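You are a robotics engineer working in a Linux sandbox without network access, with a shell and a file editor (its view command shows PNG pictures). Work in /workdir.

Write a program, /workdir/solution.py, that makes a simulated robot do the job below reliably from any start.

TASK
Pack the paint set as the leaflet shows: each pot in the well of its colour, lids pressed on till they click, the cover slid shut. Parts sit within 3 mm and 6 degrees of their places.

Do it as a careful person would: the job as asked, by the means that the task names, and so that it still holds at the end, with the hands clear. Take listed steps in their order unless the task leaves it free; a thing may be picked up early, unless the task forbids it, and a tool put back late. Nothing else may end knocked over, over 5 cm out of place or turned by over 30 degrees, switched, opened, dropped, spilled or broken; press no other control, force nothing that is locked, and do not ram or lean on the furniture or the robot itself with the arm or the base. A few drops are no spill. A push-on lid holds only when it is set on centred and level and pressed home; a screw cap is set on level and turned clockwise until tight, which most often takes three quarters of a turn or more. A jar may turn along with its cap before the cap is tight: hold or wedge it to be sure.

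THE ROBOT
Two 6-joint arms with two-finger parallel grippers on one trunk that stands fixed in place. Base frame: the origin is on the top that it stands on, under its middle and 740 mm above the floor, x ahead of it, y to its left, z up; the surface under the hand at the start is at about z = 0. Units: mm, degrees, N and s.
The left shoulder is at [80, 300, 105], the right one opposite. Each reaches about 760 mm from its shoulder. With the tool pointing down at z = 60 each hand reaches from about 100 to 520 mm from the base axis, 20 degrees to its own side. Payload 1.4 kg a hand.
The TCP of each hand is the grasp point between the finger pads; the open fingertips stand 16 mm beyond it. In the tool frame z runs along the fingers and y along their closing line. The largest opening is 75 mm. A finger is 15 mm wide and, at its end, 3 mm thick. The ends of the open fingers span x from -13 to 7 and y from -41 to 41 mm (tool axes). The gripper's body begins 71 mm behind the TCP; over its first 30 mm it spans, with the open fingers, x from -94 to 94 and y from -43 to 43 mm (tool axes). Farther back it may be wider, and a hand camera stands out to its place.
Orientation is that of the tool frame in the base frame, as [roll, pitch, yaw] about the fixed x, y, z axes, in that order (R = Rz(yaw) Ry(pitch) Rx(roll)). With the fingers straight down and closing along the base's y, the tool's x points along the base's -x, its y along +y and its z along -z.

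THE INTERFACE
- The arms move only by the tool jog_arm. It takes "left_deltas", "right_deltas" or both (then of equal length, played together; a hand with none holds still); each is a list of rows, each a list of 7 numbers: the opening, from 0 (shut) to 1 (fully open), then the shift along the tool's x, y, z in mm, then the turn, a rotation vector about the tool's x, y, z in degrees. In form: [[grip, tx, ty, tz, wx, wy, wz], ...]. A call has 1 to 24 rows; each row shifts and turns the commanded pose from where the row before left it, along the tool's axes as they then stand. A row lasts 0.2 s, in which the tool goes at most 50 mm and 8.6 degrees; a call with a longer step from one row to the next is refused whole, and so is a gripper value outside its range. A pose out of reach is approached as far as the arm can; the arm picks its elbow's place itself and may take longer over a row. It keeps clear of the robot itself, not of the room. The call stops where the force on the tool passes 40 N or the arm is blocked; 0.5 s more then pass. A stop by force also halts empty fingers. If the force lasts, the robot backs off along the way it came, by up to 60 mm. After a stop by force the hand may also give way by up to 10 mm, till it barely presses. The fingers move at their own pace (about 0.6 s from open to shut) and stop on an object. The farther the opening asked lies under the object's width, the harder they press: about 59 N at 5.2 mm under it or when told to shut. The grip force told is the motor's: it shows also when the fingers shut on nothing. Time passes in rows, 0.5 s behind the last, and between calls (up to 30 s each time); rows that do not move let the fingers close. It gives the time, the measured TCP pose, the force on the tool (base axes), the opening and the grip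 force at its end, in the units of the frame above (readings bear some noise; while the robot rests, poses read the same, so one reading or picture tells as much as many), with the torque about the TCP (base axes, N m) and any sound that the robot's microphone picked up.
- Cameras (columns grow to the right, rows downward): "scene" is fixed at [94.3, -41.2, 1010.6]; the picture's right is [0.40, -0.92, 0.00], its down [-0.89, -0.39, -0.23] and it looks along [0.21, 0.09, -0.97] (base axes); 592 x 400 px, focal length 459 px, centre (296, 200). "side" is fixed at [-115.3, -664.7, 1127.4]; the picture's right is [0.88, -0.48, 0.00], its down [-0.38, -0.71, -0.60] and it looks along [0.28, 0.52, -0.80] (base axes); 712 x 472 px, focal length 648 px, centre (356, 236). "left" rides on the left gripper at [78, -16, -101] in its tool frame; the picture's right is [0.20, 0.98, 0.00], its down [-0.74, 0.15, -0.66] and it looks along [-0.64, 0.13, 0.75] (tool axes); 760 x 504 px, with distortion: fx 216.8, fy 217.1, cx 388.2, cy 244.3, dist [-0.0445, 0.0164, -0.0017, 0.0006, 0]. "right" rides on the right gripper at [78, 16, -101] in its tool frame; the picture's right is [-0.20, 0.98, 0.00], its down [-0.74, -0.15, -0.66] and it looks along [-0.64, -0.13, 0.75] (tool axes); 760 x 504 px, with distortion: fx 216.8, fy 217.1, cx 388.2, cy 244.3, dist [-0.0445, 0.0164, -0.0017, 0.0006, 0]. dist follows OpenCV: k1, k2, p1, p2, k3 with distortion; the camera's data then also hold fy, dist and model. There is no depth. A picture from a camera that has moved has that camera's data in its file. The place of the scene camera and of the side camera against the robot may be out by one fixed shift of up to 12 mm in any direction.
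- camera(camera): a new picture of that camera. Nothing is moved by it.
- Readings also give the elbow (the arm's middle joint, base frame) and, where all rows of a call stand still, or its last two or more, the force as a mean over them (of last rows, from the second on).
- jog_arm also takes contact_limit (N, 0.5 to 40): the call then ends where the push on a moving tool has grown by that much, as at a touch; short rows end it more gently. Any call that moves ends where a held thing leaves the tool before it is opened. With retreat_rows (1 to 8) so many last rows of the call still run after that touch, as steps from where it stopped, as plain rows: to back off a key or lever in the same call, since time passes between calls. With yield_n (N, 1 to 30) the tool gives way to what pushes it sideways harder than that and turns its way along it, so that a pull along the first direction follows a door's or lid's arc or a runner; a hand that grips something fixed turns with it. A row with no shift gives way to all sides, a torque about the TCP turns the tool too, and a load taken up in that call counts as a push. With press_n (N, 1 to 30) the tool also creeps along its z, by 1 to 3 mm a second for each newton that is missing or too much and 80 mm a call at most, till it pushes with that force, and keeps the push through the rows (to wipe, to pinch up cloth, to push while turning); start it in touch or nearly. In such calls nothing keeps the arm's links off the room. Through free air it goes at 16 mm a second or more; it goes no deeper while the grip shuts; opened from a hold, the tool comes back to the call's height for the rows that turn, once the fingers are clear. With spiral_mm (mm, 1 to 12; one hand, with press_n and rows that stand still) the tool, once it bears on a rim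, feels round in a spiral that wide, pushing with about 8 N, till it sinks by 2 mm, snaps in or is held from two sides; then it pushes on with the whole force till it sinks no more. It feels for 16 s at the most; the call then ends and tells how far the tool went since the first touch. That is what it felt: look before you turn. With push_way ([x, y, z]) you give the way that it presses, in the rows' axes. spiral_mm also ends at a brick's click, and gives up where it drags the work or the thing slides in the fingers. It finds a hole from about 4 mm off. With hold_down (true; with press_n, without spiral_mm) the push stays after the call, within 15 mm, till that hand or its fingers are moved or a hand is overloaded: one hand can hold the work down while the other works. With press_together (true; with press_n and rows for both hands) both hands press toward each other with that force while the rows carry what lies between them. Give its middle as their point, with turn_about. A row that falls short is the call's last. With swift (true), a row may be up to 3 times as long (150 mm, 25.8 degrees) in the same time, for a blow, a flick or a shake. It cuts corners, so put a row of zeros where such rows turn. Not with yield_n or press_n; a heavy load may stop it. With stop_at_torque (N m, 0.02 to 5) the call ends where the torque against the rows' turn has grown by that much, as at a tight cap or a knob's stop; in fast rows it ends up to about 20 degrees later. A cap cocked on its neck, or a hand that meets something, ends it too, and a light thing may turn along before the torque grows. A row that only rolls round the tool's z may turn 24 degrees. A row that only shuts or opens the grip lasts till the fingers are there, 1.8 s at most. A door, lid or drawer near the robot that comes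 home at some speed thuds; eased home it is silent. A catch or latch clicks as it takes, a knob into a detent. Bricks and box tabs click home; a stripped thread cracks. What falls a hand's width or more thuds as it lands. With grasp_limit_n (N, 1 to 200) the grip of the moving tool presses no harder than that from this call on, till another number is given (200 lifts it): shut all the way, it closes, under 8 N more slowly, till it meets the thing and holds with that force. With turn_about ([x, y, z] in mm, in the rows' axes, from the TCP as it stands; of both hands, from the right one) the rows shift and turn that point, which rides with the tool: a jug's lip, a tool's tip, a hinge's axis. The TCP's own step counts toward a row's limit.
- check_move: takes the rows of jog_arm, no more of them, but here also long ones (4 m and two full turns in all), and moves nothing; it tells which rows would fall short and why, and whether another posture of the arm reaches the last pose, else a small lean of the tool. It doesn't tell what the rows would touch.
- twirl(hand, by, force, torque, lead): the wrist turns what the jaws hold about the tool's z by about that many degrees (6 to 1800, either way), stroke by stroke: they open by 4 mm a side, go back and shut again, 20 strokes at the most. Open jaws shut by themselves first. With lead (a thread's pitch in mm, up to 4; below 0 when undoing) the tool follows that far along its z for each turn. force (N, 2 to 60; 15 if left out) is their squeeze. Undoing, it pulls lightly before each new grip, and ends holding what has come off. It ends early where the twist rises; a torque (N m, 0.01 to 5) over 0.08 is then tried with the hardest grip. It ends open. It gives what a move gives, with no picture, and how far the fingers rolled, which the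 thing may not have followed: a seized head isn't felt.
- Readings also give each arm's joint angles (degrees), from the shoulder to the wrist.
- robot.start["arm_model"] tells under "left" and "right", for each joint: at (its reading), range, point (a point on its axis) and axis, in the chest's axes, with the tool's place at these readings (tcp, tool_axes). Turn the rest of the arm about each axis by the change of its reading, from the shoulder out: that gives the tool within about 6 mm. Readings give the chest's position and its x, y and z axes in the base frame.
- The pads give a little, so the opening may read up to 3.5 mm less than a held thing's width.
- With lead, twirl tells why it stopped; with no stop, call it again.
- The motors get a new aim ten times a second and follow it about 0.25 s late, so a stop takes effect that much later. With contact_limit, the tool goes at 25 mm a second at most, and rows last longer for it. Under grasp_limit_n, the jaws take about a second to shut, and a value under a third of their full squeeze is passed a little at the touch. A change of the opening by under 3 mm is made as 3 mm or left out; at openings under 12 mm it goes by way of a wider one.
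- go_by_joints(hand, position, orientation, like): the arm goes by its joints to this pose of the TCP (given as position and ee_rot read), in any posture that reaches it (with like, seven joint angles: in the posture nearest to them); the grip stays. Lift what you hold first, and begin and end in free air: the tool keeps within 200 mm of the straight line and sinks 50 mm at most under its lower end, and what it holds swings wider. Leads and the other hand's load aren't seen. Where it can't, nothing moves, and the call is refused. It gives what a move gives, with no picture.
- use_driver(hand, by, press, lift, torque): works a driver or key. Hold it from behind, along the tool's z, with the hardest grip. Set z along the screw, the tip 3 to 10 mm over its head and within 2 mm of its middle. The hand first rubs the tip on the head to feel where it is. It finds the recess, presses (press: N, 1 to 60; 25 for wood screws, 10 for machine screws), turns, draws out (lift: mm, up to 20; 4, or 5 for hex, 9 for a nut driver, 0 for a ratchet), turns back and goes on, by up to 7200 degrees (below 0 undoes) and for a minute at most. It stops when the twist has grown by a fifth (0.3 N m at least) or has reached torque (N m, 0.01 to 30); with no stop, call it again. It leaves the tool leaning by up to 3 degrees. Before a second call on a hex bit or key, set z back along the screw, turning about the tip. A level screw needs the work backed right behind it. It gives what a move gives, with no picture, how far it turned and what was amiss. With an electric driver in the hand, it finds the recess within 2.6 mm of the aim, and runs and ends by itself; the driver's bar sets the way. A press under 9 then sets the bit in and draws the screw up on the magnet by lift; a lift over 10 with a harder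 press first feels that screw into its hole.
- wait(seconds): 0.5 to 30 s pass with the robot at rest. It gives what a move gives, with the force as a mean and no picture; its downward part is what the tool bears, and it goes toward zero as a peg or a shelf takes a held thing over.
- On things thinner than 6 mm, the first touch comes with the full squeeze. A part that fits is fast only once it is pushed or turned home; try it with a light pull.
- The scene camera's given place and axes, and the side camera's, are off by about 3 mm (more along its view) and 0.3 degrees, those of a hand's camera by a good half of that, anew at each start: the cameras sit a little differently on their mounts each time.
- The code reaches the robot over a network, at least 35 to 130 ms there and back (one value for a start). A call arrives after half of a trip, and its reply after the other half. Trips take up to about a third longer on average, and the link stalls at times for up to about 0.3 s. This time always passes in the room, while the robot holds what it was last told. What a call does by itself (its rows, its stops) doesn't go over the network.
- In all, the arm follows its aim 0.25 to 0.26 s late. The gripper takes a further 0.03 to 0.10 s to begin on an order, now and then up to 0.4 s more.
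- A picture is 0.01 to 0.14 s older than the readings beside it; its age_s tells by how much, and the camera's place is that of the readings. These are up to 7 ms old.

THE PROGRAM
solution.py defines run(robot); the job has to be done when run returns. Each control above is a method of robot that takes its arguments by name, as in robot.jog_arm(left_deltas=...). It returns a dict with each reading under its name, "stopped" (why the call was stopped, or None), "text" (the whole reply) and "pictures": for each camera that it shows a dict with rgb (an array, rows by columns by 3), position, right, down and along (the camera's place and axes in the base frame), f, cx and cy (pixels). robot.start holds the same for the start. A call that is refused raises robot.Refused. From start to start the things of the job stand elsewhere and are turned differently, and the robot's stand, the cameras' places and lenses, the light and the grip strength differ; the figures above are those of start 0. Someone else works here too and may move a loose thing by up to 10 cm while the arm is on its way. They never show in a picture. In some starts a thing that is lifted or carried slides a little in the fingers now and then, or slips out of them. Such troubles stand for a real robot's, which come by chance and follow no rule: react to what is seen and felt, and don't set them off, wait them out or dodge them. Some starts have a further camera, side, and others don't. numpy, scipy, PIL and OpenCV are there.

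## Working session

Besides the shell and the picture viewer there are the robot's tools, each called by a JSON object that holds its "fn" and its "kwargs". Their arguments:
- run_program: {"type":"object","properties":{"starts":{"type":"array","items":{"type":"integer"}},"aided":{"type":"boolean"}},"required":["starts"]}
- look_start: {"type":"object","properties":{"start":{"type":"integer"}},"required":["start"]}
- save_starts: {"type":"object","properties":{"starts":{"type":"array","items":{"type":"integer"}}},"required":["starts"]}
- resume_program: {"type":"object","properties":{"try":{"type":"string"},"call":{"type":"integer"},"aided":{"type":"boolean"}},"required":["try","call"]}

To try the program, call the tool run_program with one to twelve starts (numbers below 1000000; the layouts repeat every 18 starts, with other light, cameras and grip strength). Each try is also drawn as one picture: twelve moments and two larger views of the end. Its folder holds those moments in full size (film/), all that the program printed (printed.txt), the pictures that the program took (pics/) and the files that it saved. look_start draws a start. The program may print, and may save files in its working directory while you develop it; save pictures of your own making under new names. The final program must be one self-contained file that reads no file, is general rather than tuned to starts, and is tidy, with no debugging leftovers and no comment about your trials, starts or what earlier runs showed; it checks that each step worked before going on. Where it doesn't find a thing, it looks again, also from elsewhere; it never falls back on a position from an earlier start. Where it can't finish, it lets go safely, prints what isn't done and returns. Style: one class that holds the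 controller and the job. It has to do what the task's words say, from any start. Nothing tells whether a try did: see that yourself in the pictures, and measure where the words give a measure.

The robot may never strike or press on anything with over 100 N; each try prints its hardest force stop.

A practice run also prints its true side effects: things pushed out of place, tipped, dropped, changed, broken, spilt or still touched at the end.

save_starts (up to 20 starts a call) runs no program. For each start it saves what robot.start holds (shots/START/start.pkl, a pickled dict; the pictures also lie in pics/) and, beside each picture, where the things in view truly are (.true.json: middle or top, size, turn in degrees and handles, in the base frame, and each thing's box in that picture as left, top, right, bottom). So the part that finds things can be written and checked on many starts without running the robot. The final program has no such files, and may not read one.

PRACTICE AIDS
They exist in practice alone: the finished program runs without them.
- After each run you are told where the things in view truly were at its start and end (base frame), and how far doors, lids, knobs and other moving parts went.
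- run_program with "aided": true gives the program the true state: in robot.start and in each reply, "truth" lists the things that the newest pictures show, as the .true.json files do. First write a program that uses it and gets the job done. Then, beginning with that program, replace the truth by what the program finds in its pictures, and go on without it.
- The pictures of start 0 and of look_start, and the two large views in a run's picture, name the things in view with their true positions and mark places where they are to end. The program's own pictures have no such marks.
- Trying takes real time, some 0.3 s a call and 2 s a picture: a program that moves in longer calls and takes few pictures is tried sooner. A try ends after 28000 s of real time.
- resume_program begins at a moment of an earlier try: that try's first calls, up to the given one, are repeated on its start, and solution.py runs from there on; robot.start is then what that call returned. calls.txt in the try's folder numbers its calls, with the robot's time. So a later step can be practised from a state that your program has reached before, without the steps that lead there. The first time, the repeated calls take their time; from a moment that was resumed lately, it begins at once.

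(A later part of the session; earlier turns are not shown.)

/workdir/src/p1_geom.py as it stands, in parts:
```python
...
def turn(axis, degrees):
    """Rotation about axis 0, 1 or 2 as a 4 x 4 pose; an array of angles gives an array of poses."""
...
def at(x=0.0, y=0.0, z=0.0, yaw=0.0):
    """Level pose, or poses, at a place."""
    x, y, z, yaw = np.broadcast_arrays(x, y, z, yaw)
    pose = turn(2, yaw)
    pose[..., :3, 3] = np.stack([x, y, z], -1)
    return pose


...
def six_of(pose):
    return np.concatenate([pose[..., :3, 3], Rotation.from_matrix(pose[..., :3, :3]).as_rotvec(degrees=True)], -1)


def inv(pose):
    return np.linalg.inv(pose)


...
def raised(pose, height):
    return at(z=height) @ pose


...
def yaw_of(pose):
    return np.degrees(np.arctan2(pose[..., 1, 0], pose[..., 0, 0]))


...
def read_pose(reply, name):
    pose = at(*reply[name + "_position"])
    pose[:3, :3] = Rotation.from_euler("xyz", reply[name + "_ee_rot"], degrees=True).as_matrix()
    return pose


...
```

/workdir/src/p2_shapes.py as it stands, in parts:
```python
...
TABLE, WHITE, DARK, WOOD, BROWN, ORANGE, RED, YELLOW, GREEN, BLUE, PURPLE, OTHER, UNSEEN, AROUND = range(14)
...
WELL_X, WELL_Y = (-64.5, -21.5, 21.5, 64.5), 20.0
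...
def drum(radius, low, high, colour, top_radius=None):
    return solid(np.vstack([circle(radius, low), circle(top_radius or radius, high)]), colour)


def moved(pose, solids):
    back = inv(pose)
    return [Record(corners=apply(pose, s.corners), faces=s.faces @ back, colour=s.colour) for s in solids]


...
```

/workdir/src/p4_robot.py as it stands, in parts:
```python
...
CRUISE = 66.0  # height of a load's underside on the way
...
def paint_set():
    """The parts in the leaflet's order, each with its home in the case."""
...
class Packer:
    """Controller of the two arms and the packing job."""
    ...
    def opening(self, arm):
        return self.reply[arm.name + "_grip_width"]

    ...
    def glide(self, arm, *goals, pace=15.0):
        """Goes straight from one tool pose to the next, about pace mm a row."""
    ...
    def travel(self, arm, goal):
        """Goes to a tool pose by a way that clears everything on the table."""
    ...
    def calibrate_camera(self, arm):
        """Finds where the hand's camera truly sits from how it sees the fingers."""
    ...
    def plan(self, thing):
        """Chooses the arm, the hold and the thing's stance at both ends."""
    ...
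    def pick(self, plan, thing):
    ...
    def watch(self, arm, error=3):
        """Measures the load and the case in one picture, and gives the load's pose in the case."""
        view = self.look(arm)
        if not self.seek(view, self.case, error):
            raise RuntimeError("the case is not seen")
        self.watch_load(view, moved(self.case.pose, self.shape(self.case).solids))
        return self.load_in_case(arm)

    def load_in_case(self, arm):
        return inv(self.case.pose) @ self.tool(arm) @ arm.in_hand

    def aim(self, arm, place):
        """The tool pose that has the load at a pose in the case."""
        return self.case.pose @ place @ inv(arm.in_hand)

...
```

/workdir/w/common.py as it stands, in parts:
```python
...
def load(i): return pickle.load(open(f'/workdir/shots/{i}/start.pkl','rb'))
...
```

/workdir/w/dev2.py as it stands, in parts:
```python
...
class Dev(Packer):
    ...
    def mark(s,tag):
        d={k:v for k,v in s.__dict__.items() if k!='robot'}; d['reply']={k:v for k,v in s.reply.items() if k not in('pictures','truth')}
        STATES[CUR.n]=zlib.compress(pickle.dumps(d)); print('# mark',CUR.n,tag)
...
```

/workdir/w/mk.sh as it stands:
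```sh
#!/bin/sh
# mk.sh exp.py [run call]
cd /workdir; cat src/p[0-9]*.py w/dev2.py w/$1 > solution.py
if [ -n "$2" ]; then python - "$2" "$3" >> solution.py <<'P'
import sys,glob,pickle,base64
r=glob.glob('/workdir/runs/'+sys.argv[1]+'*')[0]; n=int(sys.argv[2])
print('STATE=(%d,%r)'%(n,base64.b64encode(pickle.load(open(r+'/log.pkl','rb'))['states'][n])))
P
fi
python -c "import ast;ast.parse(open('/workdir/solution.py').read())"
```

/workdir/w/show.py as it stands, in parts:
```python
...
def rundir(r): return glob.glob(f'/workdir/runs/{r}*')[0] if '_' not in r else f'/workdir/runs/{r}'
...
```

```bash
cd /workdir && head -c 3000 runs/016_start0/printed.txt; sed -n 220,290p runs/016_start0/calls.txt | awk '{printf "%s | ", $0}' | cut -c1-2500
```

```text
[  78.5  -15.4 -100.6]
[  80.    15.1 -103.1]
# mark 230 lid of the red pot
== lid of the red pot left lean 12.0 home yaw 0.0 32
  232 spot lid of the red pot OK 73 0.87 [-7.4 -2.5 -3.2  0.1  0.7  0. ] z -3.2
  234 spot lid of the red pot OK 73 0.92 [-0.2 -2.5 -0.1  0.6 -0.4  0. ] z -3.3
  238 load 43 1.0 [0.7 0.3 0.9 0.1 0.1 0. ] slid 2 [0.5 0.3 1.1 0.1 0.2 0. ] w 31.3
  240 watch [ 1.7  4.1 37.6  0.5 -0.4  0.1] | load 43 0.88 [0.2 0.4 1.4 0.1 0.  0. ] slid 3 [-0.5  0.2  2.2  0.1  0.2  0. ]
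  242 watch [ 0.1  1.7 12.   0.1 -0.2  0.2] | load 36 0.83 [ 0.3  0.3  1.5  0.1 -0.1  0. ] slid 4 [-0.9  0.1  2.6 -0.1  0.5 -0. ]
  pot 12 0.83 [ 0.4  0.  -0.  -0.   0.   0. ]
# mark 243 above
  read [1.5, -0.8, 9.5] [-0.   1.6  7.2  0.2  0.   0.2]
  245 watch [0.1 1.5 7.7 0.1 0.  0.2] | load 32 0.94 [ 0.4  0.3  1.4  0.1 -0.1  0. ] slid 4 [-0.8  0.2  2.4  0.1  0.6  0. ]
  spiral [-1.7, 1.9, 10.8] [-0.5  2.7  7.1  1.9 -2.3  0.7] ['clock: 370.4', "left joints allow a turn about the tool's z of: [60.0, -190.0]", 'the left tool went since the first touch: [0.8, 0.8, -0.1]']
  247 watch [ 0.7  3.1  7.1  1.7 -2.3  0.6] | load 30 0.8 [ 1.1  0.7  0.8 -0.1  0.  -0. ] slid 5 [0.2 0.4 1.7 0.  2.2 0. ]
  RESULT 42 0.79 [-0.9 -4.6  5.9  7.3  0.6  0. ]
# mark 251 lid of the yellow pot
== lid of the yellow pot right lean 30.0 home yaw 180.0 32
  254 spot lid of the yellow pot OK 74 0.93 [ 1.8  6.5  2.8 -0.1 -1.3 -0. ] z 2.8
  256 spot lid of the yellow pot OK 73 0.81 [-0.3  1.   0.3  0.3 -0.4 -0. ] z 3.1
  260 load 39 0.92 [-0.6  0.1  1.5  0.1 -0.2  0. ] slid 5 [-2.4  0.3  2.4  0.1  0.3  0. ] w 31.1
  262 spot case OK 1138 0.77 [-14.9  -9.9  -1.7   0.1  -0.6   0.8] z -2.4
  262 watch [-17.6  -9.   38.9  -0.   -0.3  -0.6] | load 40 0.65 [-0.5  0.1  1.4  0.1 -0.1  0. ] slid 8 [-4.9  0.3  4.3 -0.1 -1.5  0. ]
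  264 watch [-3.1 -0.2 16.4  0.  -0.1 -0.4] | load 42 0.83 [-0.5 -0.3  1.3 -0.1 -0.1 -0. ] slid 5 [-2.3 -0.2  2.1 -0.2  0.5 -0. ]
  pot 68 0.91 [-0.6  0.7 -0.   0.3 -0.  -0. ]
# mark 265 above
  read [0.2, -1.0, 1.5] [ 0.7  2.5  7.3 -0.1 -0.2  0.2]
  267 watch [ 0.6  2.3  7.3 -0.2 -0.2  0.1] | load 41 0.85 [-0.2 -0.1  1.2 -0.2 -0.2 -0. ] slid 2 [-1.6  0.1  1.9 -0.1  0.  -0. ]
  spiral [0.2, -1.2, 14.6] [ 3.7 -4.2  2.7 -0.7 -1.8 -0.2] ['clock: 415.6', "right joints allow a turn about the tool's z of: [160.0, -80.0]", 'the right tool went since the first touch: [3.0, 2.5, -2.5]']
  269 watch [ 4.8 -2.2  1.6 -0.6 -1.7  0.1] | load 34 0.41 [-0.6  0.1 -1.6 -0.1  0.2 -0. ] slid 11 [-4.9  0.1  5.6 -0.2  7.9 -0. ]
  !! 271 jog_arm None None ["right hand out of reach, approached as far as the arm can: row 1 (row 1: the arm can't take that pose from this posture; short by 0.0 mm and 3.0 degrees)"]
  273 spot case FAIL 951 0.67 [-0.4 -0.3  2.2  0.1  0.2  0.2] z -1.7
  RESULT 56 0.75 [-1.5  0.7  5.1  0.9 -0.9 -0. ]
# mark 273 lid of the green pot
== lid of the green pot left lean 18.0 home yaw 0.0 32
  276 spot lid of the green pot FAIL 46 0.38 [ 31.9 -46.7   0.5   0.1   0.    0. ] z 220 329.6 s jog_arm | 221 331.0 s jog_arm | 222 331.1 s camera | 223 332.1 s jog_arm | 224 332.1 s camera | 225 333.1 s jog_arm | 226 333.2 s camera | 227 334.2 s jog_arm | 228 334.2 s camera | 229 335.2 s jog_arm | 230 335.3 s camera | 231 339.1 s jog_arm | 232 339.2 s camera | 233 340.9 s jog_arm | 234 340.9 s camera | 235 342.4 s jog_arm | 236 344.1 s jog_arm | 237 345.9 s jog_arm | 238 345.9 s camera | 239 349.7 s jog_arm | 240 349.8 s camera | 241 351.5 s jog_arm | 242 351.6 s camera | 243 351.9 s camera | 244 353.3 s jog_arm | 245 353.4 s camera | 246 370.4 s jog_arm | 247 370.5 s camera | 248 371.5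 s jog_arm | 249 372.4 s jog_arm | 250 373.8 s jog_arm | 251 373.9 s camera | 252 378.3 s jog_arm | 253 383.5 s jog_arm | 254 383.6 s camera | 255 385.4 s jog_arm | 256 385.4 s camera | 257 386.6 s jog_arm | 258 388.2 s jog_arm | 259 390.1 s jog_arm | 260 390.2 s camera | 261 393.8 s jog_arm | 262 393.9 s camera | 263 396.0 s jog_arm | 264 396.0 s camera | 265 396.4 s camera | 266 398.0 s jog_arm | 267 398.1 s camera | 268 415.6 s jog_arm | 269 415.6 s camera | 270 416.7 s jog_arm | 271 418.1 s jog_arm | 272 419.6 s jog_arm | 273 419.6 s camera | 274 424.7 s jog_arm | 275 429.5 s jog_arm | 276 429.6 s camera | 277 432.3 s jog_arm | 278 432.4 s camera | 279 434.1 s jog_arm | 280 434.1 s camera | 281 437.4 s jog_arm | 282 442.9 s jog_arm | 283 447.3 s jog_arm | 284 448.3 s jog_arm | 
```

View /workdir/runs/016_start0/film.png

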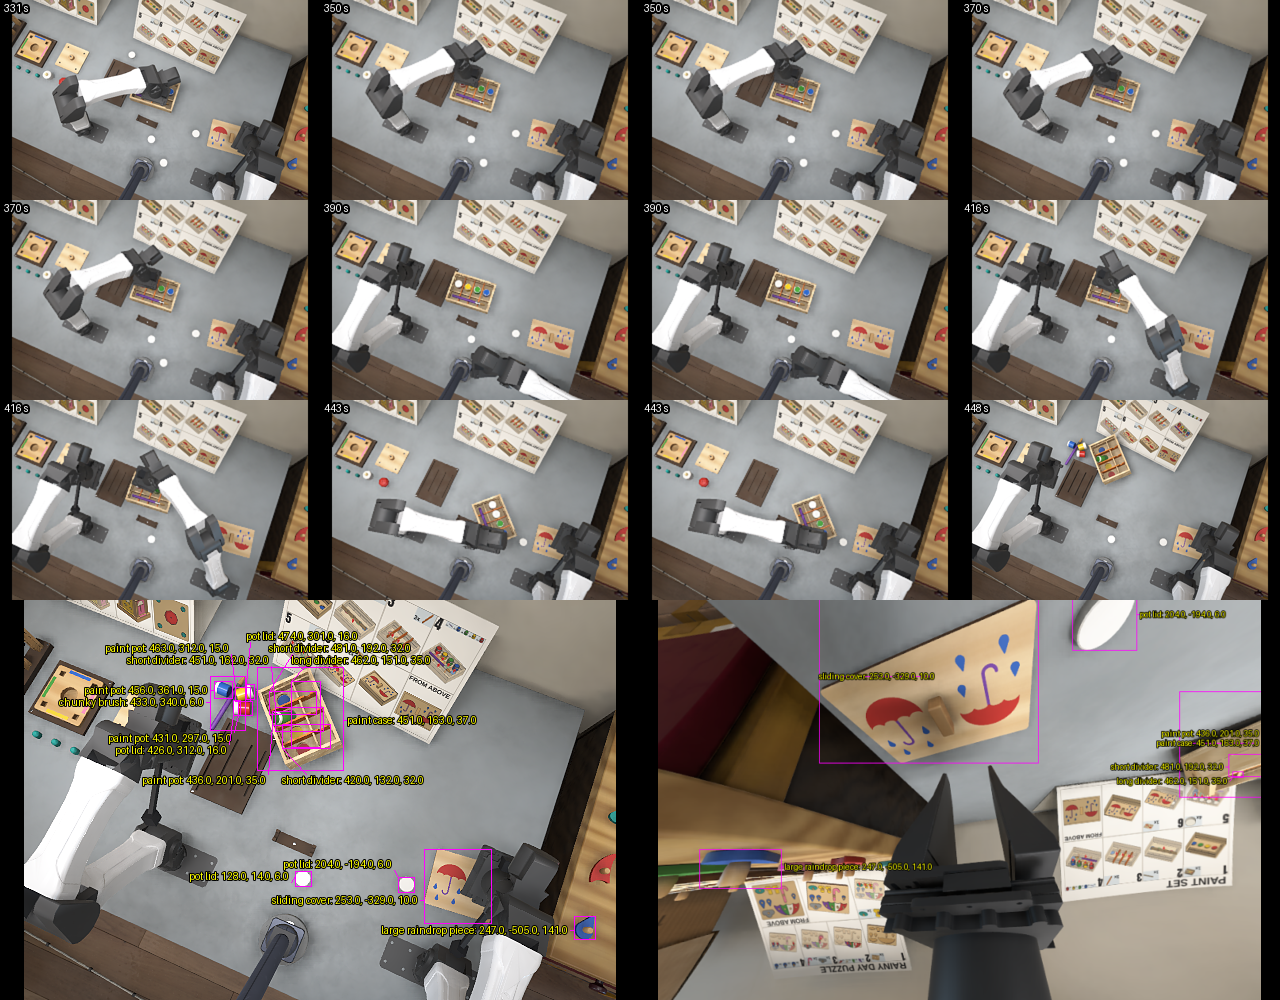

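```bash
cd /workdir/w && cat > l2.py <<'E'
from show import *
D=pickle.load(open(rundir(sys.argv[1])+'/log.pkl','rb'))
for m in D['moves']:
    t=read_pose(m['r'],m['h']); print(m['n'],m['h'],m['ok'],'read',t[:3,3],'cmd-read',m['cmd'][:3,3]-t[:3,3],six_of(inv(t)@m['cmd'])[3:],m['r'][m['h']+'_force'])
E
python l2.py 016; python show.py 016 243,245,247,251,265,269 2 "(270,120,490,320)"
```

```text
231 left True read [456.9 257.5  88.4] cmd-read [ 1.37  1.79 -1.11] [-0.58  0.3  -0.52] [-6.7, 0.7, -1.9]
233 left True read [450.  256.1  31.4] cmd-read [-4.97 -0.72 -7.4 ] [-0.15  1.26  0.05] [-1.1, 0.7, 2.6]
235 left True read [448.8 252.8  19. ] cmd-read [-4.05 -0.09 -4.31] [-0.59  0.68  0.19] [1.5, 1.5, 1.5]
237 left True read [450.  252.7  80.1] cmd-read [-1.1   0.3  11.66] [-0.21 -1.21  0.01] [-4.0, 1.2, -3.4]
239 left True read [344.2 139.2  84.9] cmd-read [-4.74 -1.23  2.76] [ 0.09 -0.5   0.71] [1.3, -0.9, -0.1]
241 left True read [341.7 140.1  58.7] cmd-read [-4.12  0.37 -3.56] [0.95 0.55 0.05] [1.6, 0.0, 2.0]
244 left True read [341.6 140.2  53.9] cmd-read [ -4.04   0.46 -12.18] [0.98 0.65 0.18] [1.5, -0.8, 9.5]
248 left True read [342.4 141.4  53.6] cmd-read [-0.06  0.14 -0.02] [-0.02  0.01 -0.1 ] [-1.0, 0.3, 11.4]
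250 left True read [329.5 150.9  57.8] cmd-read [ 7.16 -5.85 24.61] [-3.11 -2.79 -0.  ] [-0.7, 1.0, -1.3]
252 left True read [232.  305.7 156.6] cmd-read [ 0.93 -2.22  5.7 ] [ 1.9  -2.8  -2.18] [-0.5, 0.9, 2.6]
253 right True read [ 59.7 -64.4  87.4] cmd-read [-0.87  0.14 -2.52] [-0.4   0.02 -0.42] [-0.2, -0.2, 0.8]
255 right True read [ 51.9 -66.3  36.6] cmd-read [ 1.97 -0.01 -3.1 ] [0.25 0.38 0.2 ] [1.3, 0.9, 1.5]
257 right True read [ 51.8 -67.   28.5] cmd-read [ 1.57  0.19 -6.44] [-0.39 -0.22 -0.21] [-0.4, -0.8, 3.4]
259 right True read [ 51.4 -67.5  97.1] cmd-read [0.99 0.77 2.74] [ 0.47 -0.81  0.3 ] [2.0, 1.0, -2.8]
261 right True read [339.7 103.4  93.9] cmd-read [ 2.22  1.35 -3.64] [-0.67 -0.03  0.25] [-6.3, -6.8, -3.1]
263 right True read [326.5 119.1  71.9] cmd-read [  0.42   0.75 -11.57] [-0.22  1.    0.31] [0.7, -0.6, 2.5]
266 right True read [323.5 122.8  62.8] cmd-read [ -0.37   1.16 -14.95] [-0.61  0.95  0.3 ] [0.2, -1.0, 1.5]
270 right True read [329.2 125.5  57.5] cmd-read [0.44 0.51 0.87] [0.19 0.02 0.01] [-0.4, -0.5, 13.2]
272 right True read [325.3 117.8  50. ] cmd-read [ 2.76  7.63 53.97] [ 0.86 -1.12 -0.41] [-4.4, -4.9, -2.9]
274 right True read [ 238.6 -307.9  126.5] cmd-read [-3.13  6.86 44.45] [ 0.73 -0.23  0.67] [-2.2, 2.9, -4.2]
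275 left True read [ 218.4 -143.2   60.9] cmd-read [  8.94 -12.74  28.09] [-1.12 -4.3  -0.45] [0.2, 0.9, -0.5]
277 left True read [145.7 -26.8  69.9] cmd-read [-15.17  40.05  18.29] [-0.34  7.58 -2.87] [7.3, -12.4, -1.3]
279 left True read [145.3 -34.4  60.9] cmd-read [-26.57  43.75 -28.31] [ 2.17 12.86 -4.58] [7.8, -2.6, 21.0]
281 left True read [143.9 -34.6  54.1] cmd-read [-28.1   51.1  -38.11] [ 3.37 15.15 -6.86] [4.7, 2.2, 25.0]
283 left True read [234.8 301.5 158.7] cmd-read [-2.42 -0.17  9.39] [ 1.34 -2.87 -1.95] [1.2, -1.0, 0.2]
284 right False read [ 242.6 -311.8  106.3] cmd-read [0. 0. 0.] [-0.  0. -0.] [-0.4, 2.5, 2.0]
```

View /workdir/w/m.png

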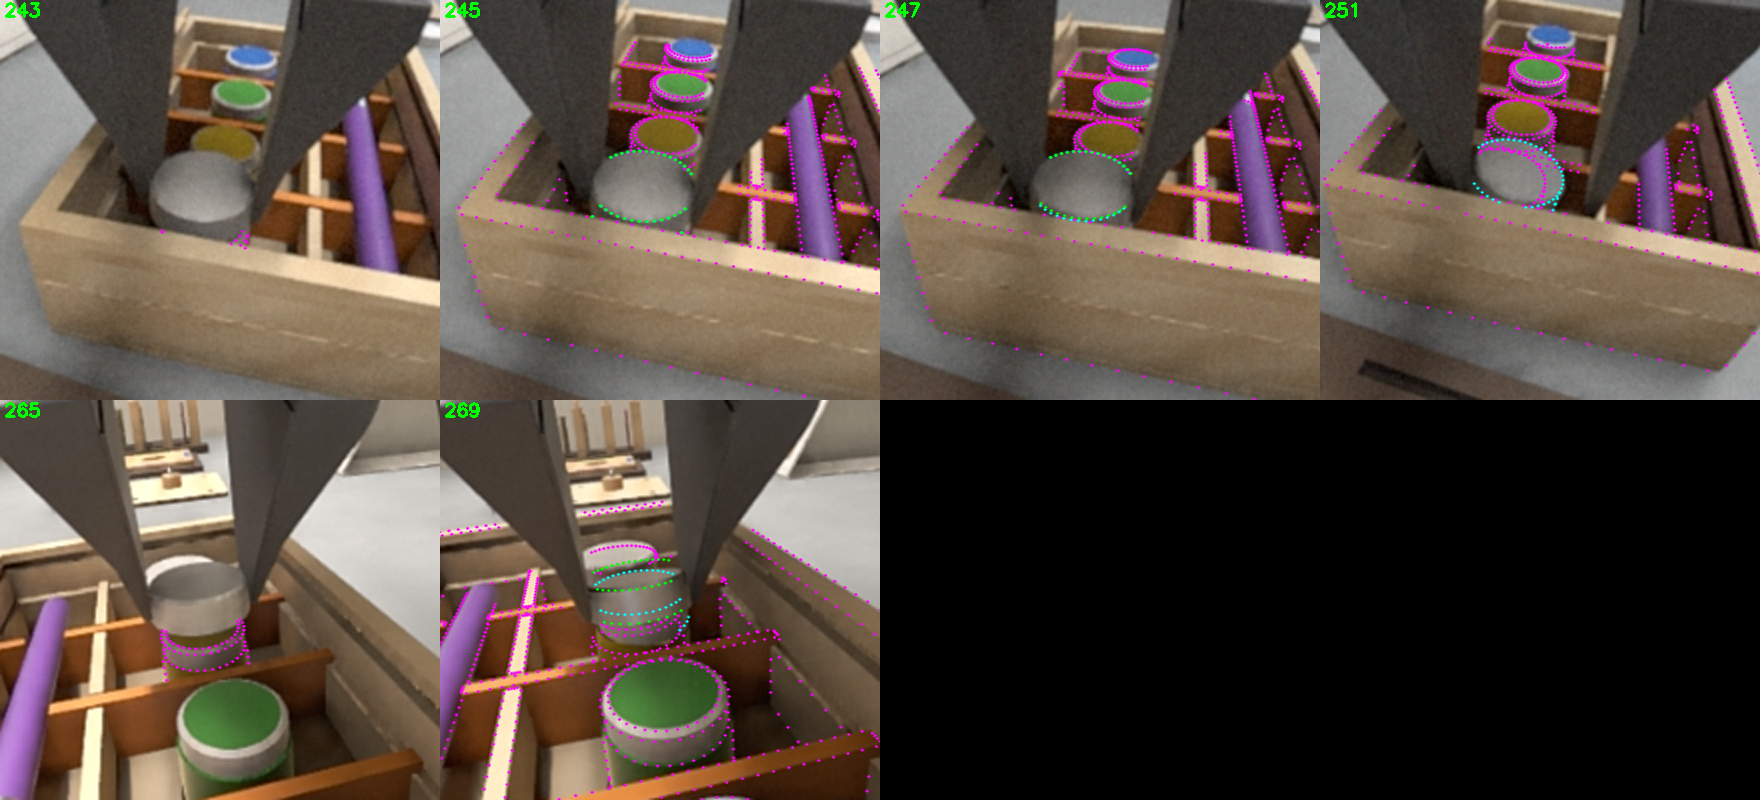

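```bash
cd /workdir && grep -A22 "== lid of the red" runs/013_start0/printed.txt | cut -c1-200; echo; grep -A20 "== lid of the red" runs/015_start0/printed.txt | cut -c1-200; ls runs/013_start0 runs/015_start0
```

```text
== lid of the red pot left lean 12.0 home yaw 0.0
  224 spot lid of the red pot OK 73 0.87 [-6.5 -2.6 -4.   0.2  0.1  0. ] z -4.0
  226 spot lid of the red pot OK 73 0.96 [-0.  -3.3 -0.2  0.1 -0.1 -0. ] z -4.2
  230 load 41 1.0 [-0.1 -0.1  0.4  0.   0.3  0. ] slid 1 [-0.7 -0.2  0.9  0.   0.9  0. ] w 31.4
  232 watch [ 0.5  1.5 34.3  0.4 -0.2  0.2] | load 42 0.88 [0.9 0.3 1.1 0.  0.2 0. ] slid 3 [0.3 0.2 1.6 0.  1.  0. ]
  234 watch [ 0.7  0.7 11.2  0.1 -0.3 -0.3] | load 43 0.93 [ 1.1  0.4  1.4  0.3 -0.   0. ] slid 3 [ 1.   0.4  1.5  0.2 -0.   0. ]
# mark 234 above
  read [1.3, -0.3, 7.6] [ 0.1  0.5 -1.1  0.2 -0.   0.1]
  236 watch [ 0.1 -0.  -0.9 -0.2 -0.2  0.1] | load 20 0.95 [ 1.3  0.3  1.4 -0.  -0.1  0. ] slid 4 [ 1.7  0.3  1.   0.  -1.   0. ]
  press 12 [2.1, 0.1, 12.1] [ 0.5  0.2 -1.7 -0.1 -0.2  0.1]
  press 24 [1.1, -0.6, 19.7] [ 0.8  0.7 -3.8  0.3 -0.3  0.2]
  press 36 [-7.6, 2.2, 19.5] [  0.6   1.  -11.6   1.   -0.9   0.2]
  press 48 [-4.0, 0.6, 22.0] [  1.2   0.9 -16.3   1.1  -0.7   0.1]
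  241 spot case FAIL 503 0.67 [-0.  -0.2 -4.  -0.2  0.1 -0.2] z -5.5
Traceback (most recent call last):
  File "solution.py", line 991, in run
    try: main(s)
         ~~~~^^^
  File "solution.py", line 1037, in main
    s.watch(arm)
    ~~~~~~~^^^^^
  File "solution.py", line 973, in watch
    p=Packer.watch(s,arm,*a); print(f'  {CUR.n} watch',six_of(inv(s.home)@p),'| load',*s.lastload); return p

== lid of the red pot left lean 12.0 home yaw 0.0 32
  224 spot lid of the red pot OK 73 0.89 [-7.1 -3.  -3.2  0.   1.1  0. ] z -3.2
  226 spot lid of the red pot OK 73 0.93 [ 0.1 -2.9 -0.   0.5 -0.5  0. ] z -3.2
  230 load 42 1.0 [ 0.5  0.   0.9  0.2 -0.1  0. ] slid 1 [ 0.5  0.   0.9  0.2 -0.1  0. ] w 31.3
  232 watch [-0.2  2.6 37.8  0.1 -0.2  0.1] | load 41 0.9 [ 1.5  0.1  1.6  0.1 -0.   0. ] slid 6 [ 1.2  0.1  2.   0.2 -0.   0. ]
  234 watch [ 0.2  0.6 12.3  0.  -0.   0.1] | load 36 0.86 [ 1.1 -0.1  1.9  0.2 -0.3  0. ] slid 7 [ 1.2 -0.1  1.9  0.1 -0.5  0. ]
  read [0.0, 0.0, 11.2] [ 0.2  1.   7.4  0.3 -0.2  0.1]
  236 watch [ 0.8  0.8  7.7  0.3 -0.1  0. ] | load 31 0.97 [ 1.7  0.   1.7  0.1 -0.1  0. ] slid 8 [ 3.3  0.3  0.4  0.1 -1.1  0. ]
  wig 4 [-3.2, 1.6, 6.2] [ 0.4  1.9  8.3  0.7 -0.5  0.3]
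  wig 7 [-2.5, -0.1, 7.2] [ 0.9  2.8  8.5  0.7 -0.6  0.2]
  press 12 [1.2, 0.5, 18.0] [ 2.3  2.3  6.4  0.9 -0.6  0.4]
  press 18 [-1.2, 0.1, 20.2] [ 1.6  2.9  5.8  1.  -0.9  0.4]
  press 24 [-2.3, -0.2, 22.9] [ 2.   2.8  5.5  1.5 -1.1  0.5]
  press 36 [-2.5, 0.2, 29.1] [ 0.8  0.9  0.7  1.4 -1.2  0.4]
  press 48 [-5.7, 3.5, 34.0] [ 1.   0.5 -0.6  1.4 -1.3  0.5]
  RESULT 62 0.82 [ 1.3 -0.6  0.8  1.4  0.2  0. ]
# mark 247 lid of the yellow pot
== lid of the yellow pot right lean 24.0 home yaw 180.0 32
  250 spot lid of the yellow pot FAIL 74 0.12 [-15.9 -15.8  -0.   -0.1  -0.1  -0. ] z -0.0
  250 spot lid of the yellow pot OK 60 0.98 [-1.8 -6.8  2.   1.7 -0.2 -0. ] z 2.0
  !! 251 jog_arm None None ["right hand out of reach, approached as far as the arm can: row 14 (row 14: the arm would meet the robot's body; short by 3.0 mm and 3.0 degrees)"]
runs/013_start0:
calls.txt
film
film.png
log.pkl
pics
printed.txt
solution.py

runs/015_start0:
calls.txt
film
film.png
log.pkl
pics
printed.txt
solution.py
```

```bash
cd /workdir/w
cat > exp14.py <<'E'
def main(s):
    for a,b in zip(s.parts,paint_set()):
        a.__dict__.update({k:v for k,v in b.__dict__.items() if k not in('pose','holder','seat')})
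        if a.holder is s.case: a.seat[2,3]=a.home[2,3]
    for arm in s.arms:
        if not hasattr(arm,'lens'): s.calibrate_camera(arm); print(arm.lens[:3,3])
    s.fixtures=moved(at(5),[drum(50,0,70,OTHER),drum(32,0,900,OTHER)])
    thing=s.parts[9]; plan=s.plan(thing); arm=plan.arm
    s.pick(plan,thing); s.mark('picked')
    s.robot.jog_arm(left_deltas=[[0,5,5,-8,2,2,2]])
    c=arm.command
    s.reply=s.robot.go_by_joints(hand='left',position=c[:3,3].tolist(),orientation=Rotation.from_matrix(c[:3,:3]).as_euler('xyz',degrees=True).tolist())
    print('resync',six_of(inv(c)@read_pose(s.reply,'left')),s.reply['text'][-200:],s.opening(arm))
    for k,tilt in((0,10),(1,-10),(2,10),(3,0)):
        home=s.home=at(WELL_X[k],WELL_Y,29,yaw_of(plan.home)); z=29
        up=lambda h,x=0,t=0: raised(home,h-z)@at(x)@turn(1,t)
        F=lambda: (s.reply[arm.name+'_force'],six_of(inv(home)@s.load_in_case(arm)))
        s.travel(arm,s.aim(arm,up(CRUISE))); s.watch(arm,6); g=np.sign(tilt)
        for d in((0,0),(1.5,0),(-1.5,0),(0,1.5),(0,-2.5)):
            D=at(*d); print('pot',k,'tilt',tilt,'off',d)
            s.glide(arm,s.aim(arm,D@up(44,3*g,tilt))); s.watch(arm)
            if tilt:
                s.glide(arm,s.aim(arm,D@up(35,3*g,tilt)),pace=4); print('   down',*F())
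                s.glide(arm,s.aim(arm,D@up(33,-g,tilt)),s.aim(arm,D@up(30,-g,tilt/2)),s.aim(arm,D@up(27)),pace=4); print('   on',*F())
            else: s.glide(arm,s.aim(arm,D@up(27)),pace=4); print('   on',*F())
            s.glide(arm,s.aim(arm,up(46)),pace=6)
        s.glide(arm,s.aim(arm,up(CRUISE)))
E
./mk.sh exp14.py 013 222
```

```text
(no output)
```

{"fn": "resume_program", "kwargs": {"try": "013_start0", "call": 222, "aided": true}}

```text
start 0: the program ran to its end; ended at 493 s after 125 calls; force stops 0; side effects: paints lid is still touched; picture: runs/017_start0/film.png
truly, at the start (base frame, mm): paint case middle [318.0, 82.0, 26.0], turned -85.0 degrees; long divider middle [300.0, 312.0, 14.0], turned 0.0 degrees; short divider middle [300.0, 277.0, 14.0], turned 0.0 degrees; short divider middle [300.0, 242.0, 14.0], turned 0.0 degrees; short divider middle [300.0, 207.0, 14.0], turned 0.0 degrees; paint pot middle [446.0, -49.0, 16.0], turned 110.0 degrees; paint pot middle [462.0, 154.0, 16.0], turned 57.0 degrees; paint pot middle [353.0, -139.0, 16.0], turned 165.0 degrees; paint pot middle [113.0, 81.0, 16.0], turned 134.0 degrees; chunky brush middle [263.0, -71.0, 6.0], turned 15.0 degrees; sliding cover middle [267.0, -298.0, 10.0], turned -83.0 degrees; pot lid middle [448.0, 254.0, 6.0], turned 48.0 degrees; pot lid middle [59.0, -71.0, 6.0], turned -174.0 degrees; pot lid middle [225.0, -152.0, 6.0], turned 53.0 degrees; pot lid middle [128.0, 14.0, 6.0], turned 124.0 degrees; umbrella piece middle [363.0, -506.0, 141.0], turned -70.0 degrees
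truly, at the end (base frame, mm): paint case middle [323.0, 81.0, 26.0], turned -85.0 degrees; long divider middle [308.0, 79.0, 21.0], turned -85.0 degrees; short divider middle [320.0, 123.0, 21.0], turned 5.0 degrees; short divider middle [324.0, 81.0, 21.0], turned 5.0 degrees; short divider middle [327.0, 38.0, 21.0], turned 5.0 degrees; paint pot middle [338.0, 147.0, 20.0], turned 172.0 degrees; paint pot middle [342.0, 103.0, 20.0], turned -12.0 degrees; paint pot middle [345.0, 62.0, 20.0], turned -130.0 degrees; paint pot middle [350.0, 18.0, 20.0], turned 124.0 degrees; chunky brush middle [287.0, 78.0, 29.0], turned -85.0 degrees; sliding cover middle [267.0, -298.0, 10.0], turned -83.0 degrees; pot lid middle [349.0, 14.0, 68.0], turned -24.0 degrees; pot lid middle [59.0, -71.0, 6.0], turned -174.0 degrees; pot lid middle [225.0, -152.0, 6.0], turned 53.0 degrees; pot lid middle [128.0, 14.0, 6.0], turned 124.0 degrees; large raindrop piece middle [247.0, -505.0, 141.0], turned -105.0 degrees
14.9 -0.2  9.7  0.3] | load 43 0.95 [-0.1  0.3  1.3  0.1 -0.1  0. ] slid 3 [-0.6  0.2  1.8  0.   0.2  0. ]
   down [1.2, -1.0, 3.7] [ 2.6 -0.   6.5 -0.1 10.3 -0. ]
   on [2.8, -2.9, 4.5] [ 0.1  0.1  7.5  0.7 -0.1 -0. ]
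pot 2 tilt 10 off (1.5, 0)
  305 watch [ 5.2 -0.3 14.4 -0.  10.1  0.4] | load 43 0.95 [-0.1  0.3  1.4  0.1 -0.   0. ] slid 4 [-0.8  0.2  2.   0.1  0.3  0. ]
   down [2.4, -2.7, 3.4] [ 5.   0.1  7.6 -0.1 10.   0. ]
   on [3.5, -3.8, 5.2] [ 3.5  0.1  8.   0.9 -0.6 -0.1]
pot 2 tilt 10 off (-1.5, 0)
  310 watch [ 3.1 -0.8 16.1  0.  10.1  0.1] | load 43 0.95 [-0.1  0.3  1.3  0.1  0.   0. ] slid 3 [-0.8  0.2  1.9  0.   0.5  0. ]
   down [1.6, -1.8, 3.9] [ 3.1  0.6  7.5 -0.1 10.1 -0. ]
   on [4.0, -4.1, 5.0] [ 1.6  0.6  8.2  0.7 -0.7  0.1]
pot 2 tilt 10 off (0, 1.5)
  315 watch [ 3.8  1.1 16.3  0.1  9.9  0.4] | load 43 0.95 [-0.1  0.3  1.3  0.1 -0.   0. ] slid 3 [-0.7  0.3  1.8  0.   0.3  0. ]
   down [-0.7, -0.4, 5.7] [ 4.3  1.4  7.5 -0.1 10.1 -0.1]
   on [2.6, -3.8, 5.2] [ 2.9  2.3  7.9  0.5 -0.8 -0.1]
pot 2 tilt 10 off (0, -2.5)
  320 watch [ 4.4 -2.9 15.  -0.  10.   0. ] | load 43 0.98 [ 0.   0.4  1.1  0.1 -0.   0. ] slid 2 [-0.4  0.3  1.5  0.   0.2  0. ]
   down [5.3, -5.9, 4.7] [ 4.6 -0.6  8.5  0.2  9.7  0.3]
   on [-3.0, 0.2, 3.5] [ 2.6 -1.3  7.4  0.9 -0.7  0. ]
  326 watch [ 1.4 -1.9 36.7 -0.   0.4  0.1] | load 43 0.93 [0.4 0.4 0.6 0.  0.2 0. ] slid 1 [-0.2  0.4  1.1  0.   0.9  0. ]
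pot 3 tilt 0 off (0, 0)
  328 watch [ 1.6 -1.5 15.9  0.   0.2 -0.3] | load 43 0.86 [ 0.3  0.3  0.8 -0.   0.2  0. ] slid 2 [-0.4  0.3  1.4 -0.   0.7  0. ]
   on [2.4, -3.5, 8.2] [ 1.4 -0.7  6.2  0.2 -0.  -0.1]
pot 3 tilt 0 off (1.5, 0)
  332 watch [ 2.2  0.4 12.7 -0.1  3.9 -0.1] | load 42 1.0 [-0.6  0.4  1.3  0.1  3.8  0. ] slid 22 [-0.6  0.4  1.3  0.1  3.8  0. ]
   on [3.0, -3.9, 7.4] [ 3.8  0.4  7.6  0.6 -0.4  0. ]
pot 3 tilt 0 off (-1.5, 0)
  336 watch [ 1.  -1.  14.2  0.4 -0.2  0.1] | load 42 0.83 [-0.4 -0.1  0.6  0.  -0.2  0. ] slid 1 [-0.8 -0.1  1.   0.1 -0.4  0. ]
   on [2.1, -3.1, 9.0] [ 2.  -0.3  7.2  0.4 -0.5 -0.1]
pot 3 tilt 0 off (0, 1.5)
  340 watch [ 2.6  1.1 14.8  0.1  0.   0. ] | load 42 0.93 [-0.2 -0.1  0.2 -0.   0.  -0. ] slid 0 [-0.5 -0.2  0.5 -0.   0.2 -0. ]
   on [2.5, -2.6, 7.1] [ 3.2  1.5  7.8  0.5 -0.5  0.1]
pot 3 tilt 0 off (0, -2.5)
  344 watch [ 2.1  0.3 14.4 -0.1 -0.1  0.7] | load 42 0.88 [-0.2 -0.1  0.3 -0.1  0.  -0. ] slid 2 [-0.6 -0.2  0.6 -0.2  0.2 -0. ]
   on [2.0, -1.8, 7.1] [ 3.2 -0.7  7.5  0.6 -0.5  0.2]
real 219.0090823173523
```

```bash
cd /workdir && cut -c1-130 runs/017_start0/printed.txt
```

```text
[  78.5  -15.4 -100.6]
[  80.    15.1 -103.1]
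  232 spot lid of the red pot OK 73 0.86 [-7.2 -2.2 -3.2 -0.   0.3  0. ] z -3.2
  234 spot lid of the red pot OK 73 0.96 [-0.3 -2.6  0.2  0.5  0.   0. ] z -3.1
  238 load 43 1.0 [0.4 0.3 0.8 0.  0.3 0. ] slid 3 [-0.1  0.2  1.2  0.   0.7  0. ] w 31.2
# mark 238 picked
resync [ 0.4  1.5  3.4  0.6  0.9 -0. ] .0
right_joint angles: [-0.1, -36.2, 0.0, 121.5, 67.7, 90.0, -0.8]
right_elbow: [-75.8, -299.8, 318.1]
chest position: [0.0, 0.1, 105.1]
chest axes: [[1.0, 0.0, 0.0], [0.0, 1.0, 0.0], [0.0, 0.0, 1.0]] 31.2
  242 watch [ 0.9 -0.9 38.  -0.2 -0.2 -0.1] | load 43 0.86 [0.1 0.4 0.9 0.1 0.2 0. ] slid 2 [-0.5  0.3  1.5  0.   0.7  0. ]
pot 0 tilt 10 off (0, 0)
  244 watch [ 2.7  0.4 13.9 -0.2  9.9  0.2] | load 43 1.0 [-0.   0.2  1.3  0.1 -0.   0. ] slid 3 [-0.6  0.2  1.8  0.1  0.2  0. ]
   down [1.7, -0.5, 4.2] [ 2.3  0.   6.  -0.1 10.  -0.2]
   on [3.2, -1.0, 3.2] [-1.9  0.7  2.4  0.5  0.4 -0.1]
pot 0 tilt 10 off (1.5, 0)
  249 watch [ 4.5  0.6 14.5 -0.3  9.8 -0.1] | load 43 0.98 [-0.2  0.2  1.5  0.  -0.   0. ] slid 4 [-1.   0.1  2.1 -0.   0.4 -0. ]
   down [2.8, -1.3, 5.4] [ 4.9 -0.4  7.  -0.3 10.   0.1]
   on [1.0, -1.0, 5.7] [ 3.  -0.3  7.4  0.7 -0.9 -0. ]
pot 0 tilt 10 off (-1.5, 0)
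  254 watch [ 2.4 -1.  14.5  0.  10.   0.3] | load 43 0.95 [ 0.1  0.3  1.2  0.1 -0.   0. ] slid 2 [-0.6  0.1  1.8  0.1  0.4  0. ]
   down [-0.3, -1.0, 2.3] [ 1.   0.1  6.5 -0.1  9.9 -0. ]
   on [2.5, -1.3, 3.7] [-2.4  0.5  1.9  0.3 -0.1 -0.2]
pot 0 tilt 10 off (0, 1.5)
  259 watch [ 3.5  1.5 13.8 -0.1 10.  -0.2] | load 43 0.98 [-0.2  0.2  1.4  0.1 -0.   0. ] slid 3 [-1.   0.1  2.1  0.   0.4  0. ]
   down [3.5, -2.5, 6.5] [ 2.7  0.9  7.2 -0.2 10.1  0.5]
   on [-0.2, -1.1, 7.1] [ 1.8  1.2  7.3  0.7 -0.8 -0.1]
pot 0 tilt 10 off (0, -2.5)
  264 watch [ 3.4 -3.  14.1 -0.2 10.   0.1] | load 43 0.91 [-0.1  0.3  1.4  0.1 -0.1  0. ] slid 3 [-0.9  0.1  2.1  0.   0.3  0. ]
   down [0.3, -0.9, 3.6] [ 3.9 -1.9  7.7  0.1 10.  -0.2]
   on [1.3, -2.5, 6.7] [ 1.8 -2.   7.5  0.7 -0.5 -0.1]
  270 watch [ 0.1 -0.5 36.  -0.3  0.3  0.1] | load 43 0.95 [-0.   0.3  1.2 -0.   0.   0. ] slid 2 [-0.7  0.2  1.8 -0.   0.5 -0. ]
pot 1 tilt -10 off (0, 0)
  272 watch [-1.  -1.2 14.   0.2 -9.6 -0.4] | load 42 0.88 [0.6 0.3 0.7 0.3 0.  0. ] slid 2 [0.4 0.3 0.9 0.2 0.1 0. ]
   down [2.0, -1.7, 3.2] [-1.7 -0.1  5.  -0.3 -9.9 -0.1]
   on [-6.3, 5.4, -0.7] [ 1.8 -0.   1.5 -0.   0.1  0.4]
pot 1 tilt -10 off (1.5, 0)
  277 watch [-0.8 -0.  13.6  0.  -9.7  0. ] | load 42 0.86 [0.6 0.5 0.7 0.4 0.1 0. ] slid 4 [0.  0.4 1.1 0.4 0.5 0. ]
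   down [0.0, -0.5, 1.7] [-0.9 -0.8  5.7 -0.1 -9.7 -0. ]
   on [-3.8, 3.4, 2.4] [ 2.1 -0.5  1.2  0.1 -0.1  0. ]
pot 1 tilt -10 off (-1.5, 0)
  282 watch [-4.  -0.8 14.7 -0.3 -9.5  0.1] | load 43 0.88 [0.3 0.4 0.9 0.2 0.1 0. ] slid 3 [-0.4  0.3  1.5  0.2  0.8  0. ]
   down [-0.1, 0.1, 1.7] [-4.4 -0.6  6.  -0.  -9.8 -0.1]
   on [-1.2, 0.4, 1.3] [ 1.2  0.2  1.7  0.1 -0.6  0.4]
pot 1 tilt -10 off (0, 1.5)
  287 watch [-2.2  1.9 13.7 -0.2 -9.5  0.1] | load 43 0.93 [0.4 0.6 0.7 0.3 0.1 0. ] slid 1 [0.  0.5 1.1 0.3 0.4 0. ]
   down [2.1, 0.5, 2.4] [-1.8  0.1  5.6 -0.2 -9.8 -0.3]
   on [-3.3, 3.5, 0.9] [ 1.7  0.5  1.5 -0.1 -0.1  0.4]
pot 1 tilt -10 off (0, -2.5)
  292 watch [-2.6 -3.1 14.1 -0.2 -9.6 -0.2] | load 43 0.88 [0.6 0.3 0.7 0.1 0.1 0. ] slid 2 [-0.1  0.2  1.2  0.1  0.7  0. ]
   down [0.9, -1.4, 4.8] [-2.7 -2.4  8.2 -0.2 -9.8  0.2]
   on [0.2, 1.1, 4.3] [ 0.2 -3.6  7.4  0.2  0.1  0.6]
  298 watch [-0.9 -1.6 37.   0.1 -0.   0.7] | load 43 0.98 [-0.1  0.3  1.3  0.1  0.1  0. ] slid 2 [-1.   0.1  2.   0.1  0.7  0. ]
pot 2 tilt 10 off (0, 0)
  300 watch [ 3.8 -0.6 14.9 -0.2  9.7  0.3] | load 43 0.95 [-0.1  0.3  1.3  0.1 -0.1  0. ] slid 3 [-0.6  0.2  1.8  0.   0.2  0. ]
   down [1.2, -1.0, 3.7] [ 2.6 -0.   6.5 -0.1 10.3 -0. ]
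   on [2.8, -2.9, 4.5] [ 0.1  0.1  7.5  0.7 -0.1 -0. ]
pot 2 tilt 10 off (1.5, 0)
  305 watch [ 5.2 -0.3 14.4 -0.  10.1  0.4] | load 43 0.95 [-0.1  0.3  1.4  0.1 -0.   0. ] slid 4 [-0.8  0.2  2.   0.1  0.3  0. ]
   down [2.4, -2.7, 3.4] [ 5.   0.1  7.6 -0.1 10.   0. ]
   on [3.5, -3.8, 5.2] [ 3.5  0.1  8.   0.9 -0.6 -0.1]
pot 2 tilt 10 off (-1.5, 0)
  310 watch [ 3.1 -0.8 16.1  0.  10.1  0.1] | load 43 0.95 [-0.1  0.3  1.3  0.1  0.   0. ] slid 3 [-0.8  0.2  1.9  0.   0.5  0. ]
   down [1.6, -1.8, 3.9] [ 3.1  0.6  7.5 -0.1 10.1 -0. ]
   on [4.0, -4.1, 5.0] [ 1.6  0.6  8.2  0.7 -0.7  0.1]
pot 2 tilt 10 off (0, 1.5)
  315 watch [ 3.8  1.1 16.3  0.1  9.9  0.4] | load 43 0.95 [-0.1  0.3  1.3  0.1 -0.   0. ] slid 3 [-0.7  0.3  1.8  0.   0.3  0. ]
   down [-0.7, -0.4, 5.7] [ 4.3  1.4  7.5 -0.1 10.1 -0.1]
   on [2.6, -3.8, 5.2] [ 2.9  2.3  7.9  0.5 -0.8 -0.1]
pot 2 tilt 10 off (0, -2.5)
  320 watch [ 4.4 -2.9 15.  -0.  10.   0. ] | load 43 0.98 [ 0.   0.4  1.1  0.1 -0.   0. ] slid 2 [-0.4  0.3  1.5  0.   0.2  0. ]
   down [5.3, -5.9, 4.7] [ 4.6 -0.6  8.5  0.2  9.7  0.3]
   on [-3.0, 0.2, 3.5] [ 2.6 -1.3  7.4  0.9 -0.7  0. ]
  326 watch [ 1.4 -1.9 36.7 -0.   0.4  0.1] | load 43 0.93 [0.4 0.4 0.6 0.  0.2 0. ] slid 1 [-0.2  0.4  1.1  0.   0.9  0. ]
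pot 3 tilt 0 off (0, 0)
  328 watch [ 1.6 -1.5 15.9  0.   0.2 -0.3] | load 43 0.86 [ 0.3  0.3  0.8 -0.   0.2  0. ] slid 2 [-0.4  0.3  1.4 -0.   0.7  0. ]
   on [2.4, -3.5, 8.2] [ 1.4 -0.7  6.2  0.2 -0.  -0.1]
pot 3 tilt 0 off (1.5, 0)
  332 watch [ 2.2  0.4 12.7 -0.1  3.9 -0.1] | load 42 1.0 [-0.6  0.4  1.3  0.1  3.8  0. ] slid 22 [-0.6  0.4  1.3  0.1  3.8  0. ]
   on [3.0, -3.9, 7.4] [ 3.8  0.4  7.6  0.6 -0.4  0. ]
pot 3 tilt 0 off (-1.5, 0)
  336 watch [ 1.  -1.  14.2  0.4 -0.2  0.1] | load 42 0.83 [-0.4 -0.1  0.6  0.  -0.2  0. ] slid 1 [-0.8 -0.1  1.   0.1 -0.4  0. ]
   on [2.1, -3.1, 9.0] [ 2.  -0.3  7.2  0.4 -0.5 -0.1]
pot 3 tilt 0 off (0, 1.5)
  340 watch [ 2.6  1.1 14.8  0.1  0.   0. ] | load 42 0.93 [-0.2 -0.1  0.2 -0.   0.  -0. ] slid 0 [-0.5 -0.2  0.5 -0.   0.2 -0. ]
   on [2.5, -2.6, 7.1] [ 3.2  1.5  7.8  0.5 -0.5  0.1]
pot 3 tilt 0 off (0, -2.5)
  344 watch [ 2.1  0.3 14.4 -0.1 -0.1  0.7] | load 42 0.88 [-0.2 -0.1  0.3 -0.1  0.  -0. ] slid 2 [-0.6 -0.2  0.6 -0.2  0.2 -0. ]
   on [2.0, -1.8, 7.1] [ 3.2 -0.7  7.5  0.6 -0.5  0.2]
real 219.0090823173523
```

```bash
cd /workdir/w && cat > exp15.py <<'E'
def main(s):
    arm=s.arms[0]; Dev.watch=Packer.watch
    for k,tilt in((0,13),(1,-13),(2,13),(3,-13),(3,13)):
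        home=s.home=at(WELL_X[k],WELL_Y,29,0); z=29
        up=lambda h,x=0,t=0: raised(home,h-z)@at(x)@turn(1,t)
        F=lambda: (six_of(inv(home)@s.load_in_case(arm)),s.reply[arm.name+'_force'])
        s.travel(arm,s.aim(arm,up(CRUISE))); s.watch(arm,6); g=np.sign(tilt)
        for d in((0,0),(1.5,0),(-1.5,0),(0,1.5),(0,-2)):
            D=at(*d)
            s.glide(arm,s.aim(arm,D@up(48,3*g,tilt))); s.watch(arm); a=F()[0][:3]
            s.glide(arm,*[s.aim(arm,D@up(h,x*g,t*tilt)) for x,h,t in((4,37,1),(-3,36,1),(-2,32,.55),(0,27,0))],pace=4); print('pot',k,'tilt',tilt,'off',d,a,'on',*F())
            s.glide(arm,s.aim(arm,up(56)),pace=8)
        s.glide(arm,s.aim(arm,up(CRUISE)))
E
./mk.sh exp15.py 017 238
```

```text
(no output)
```

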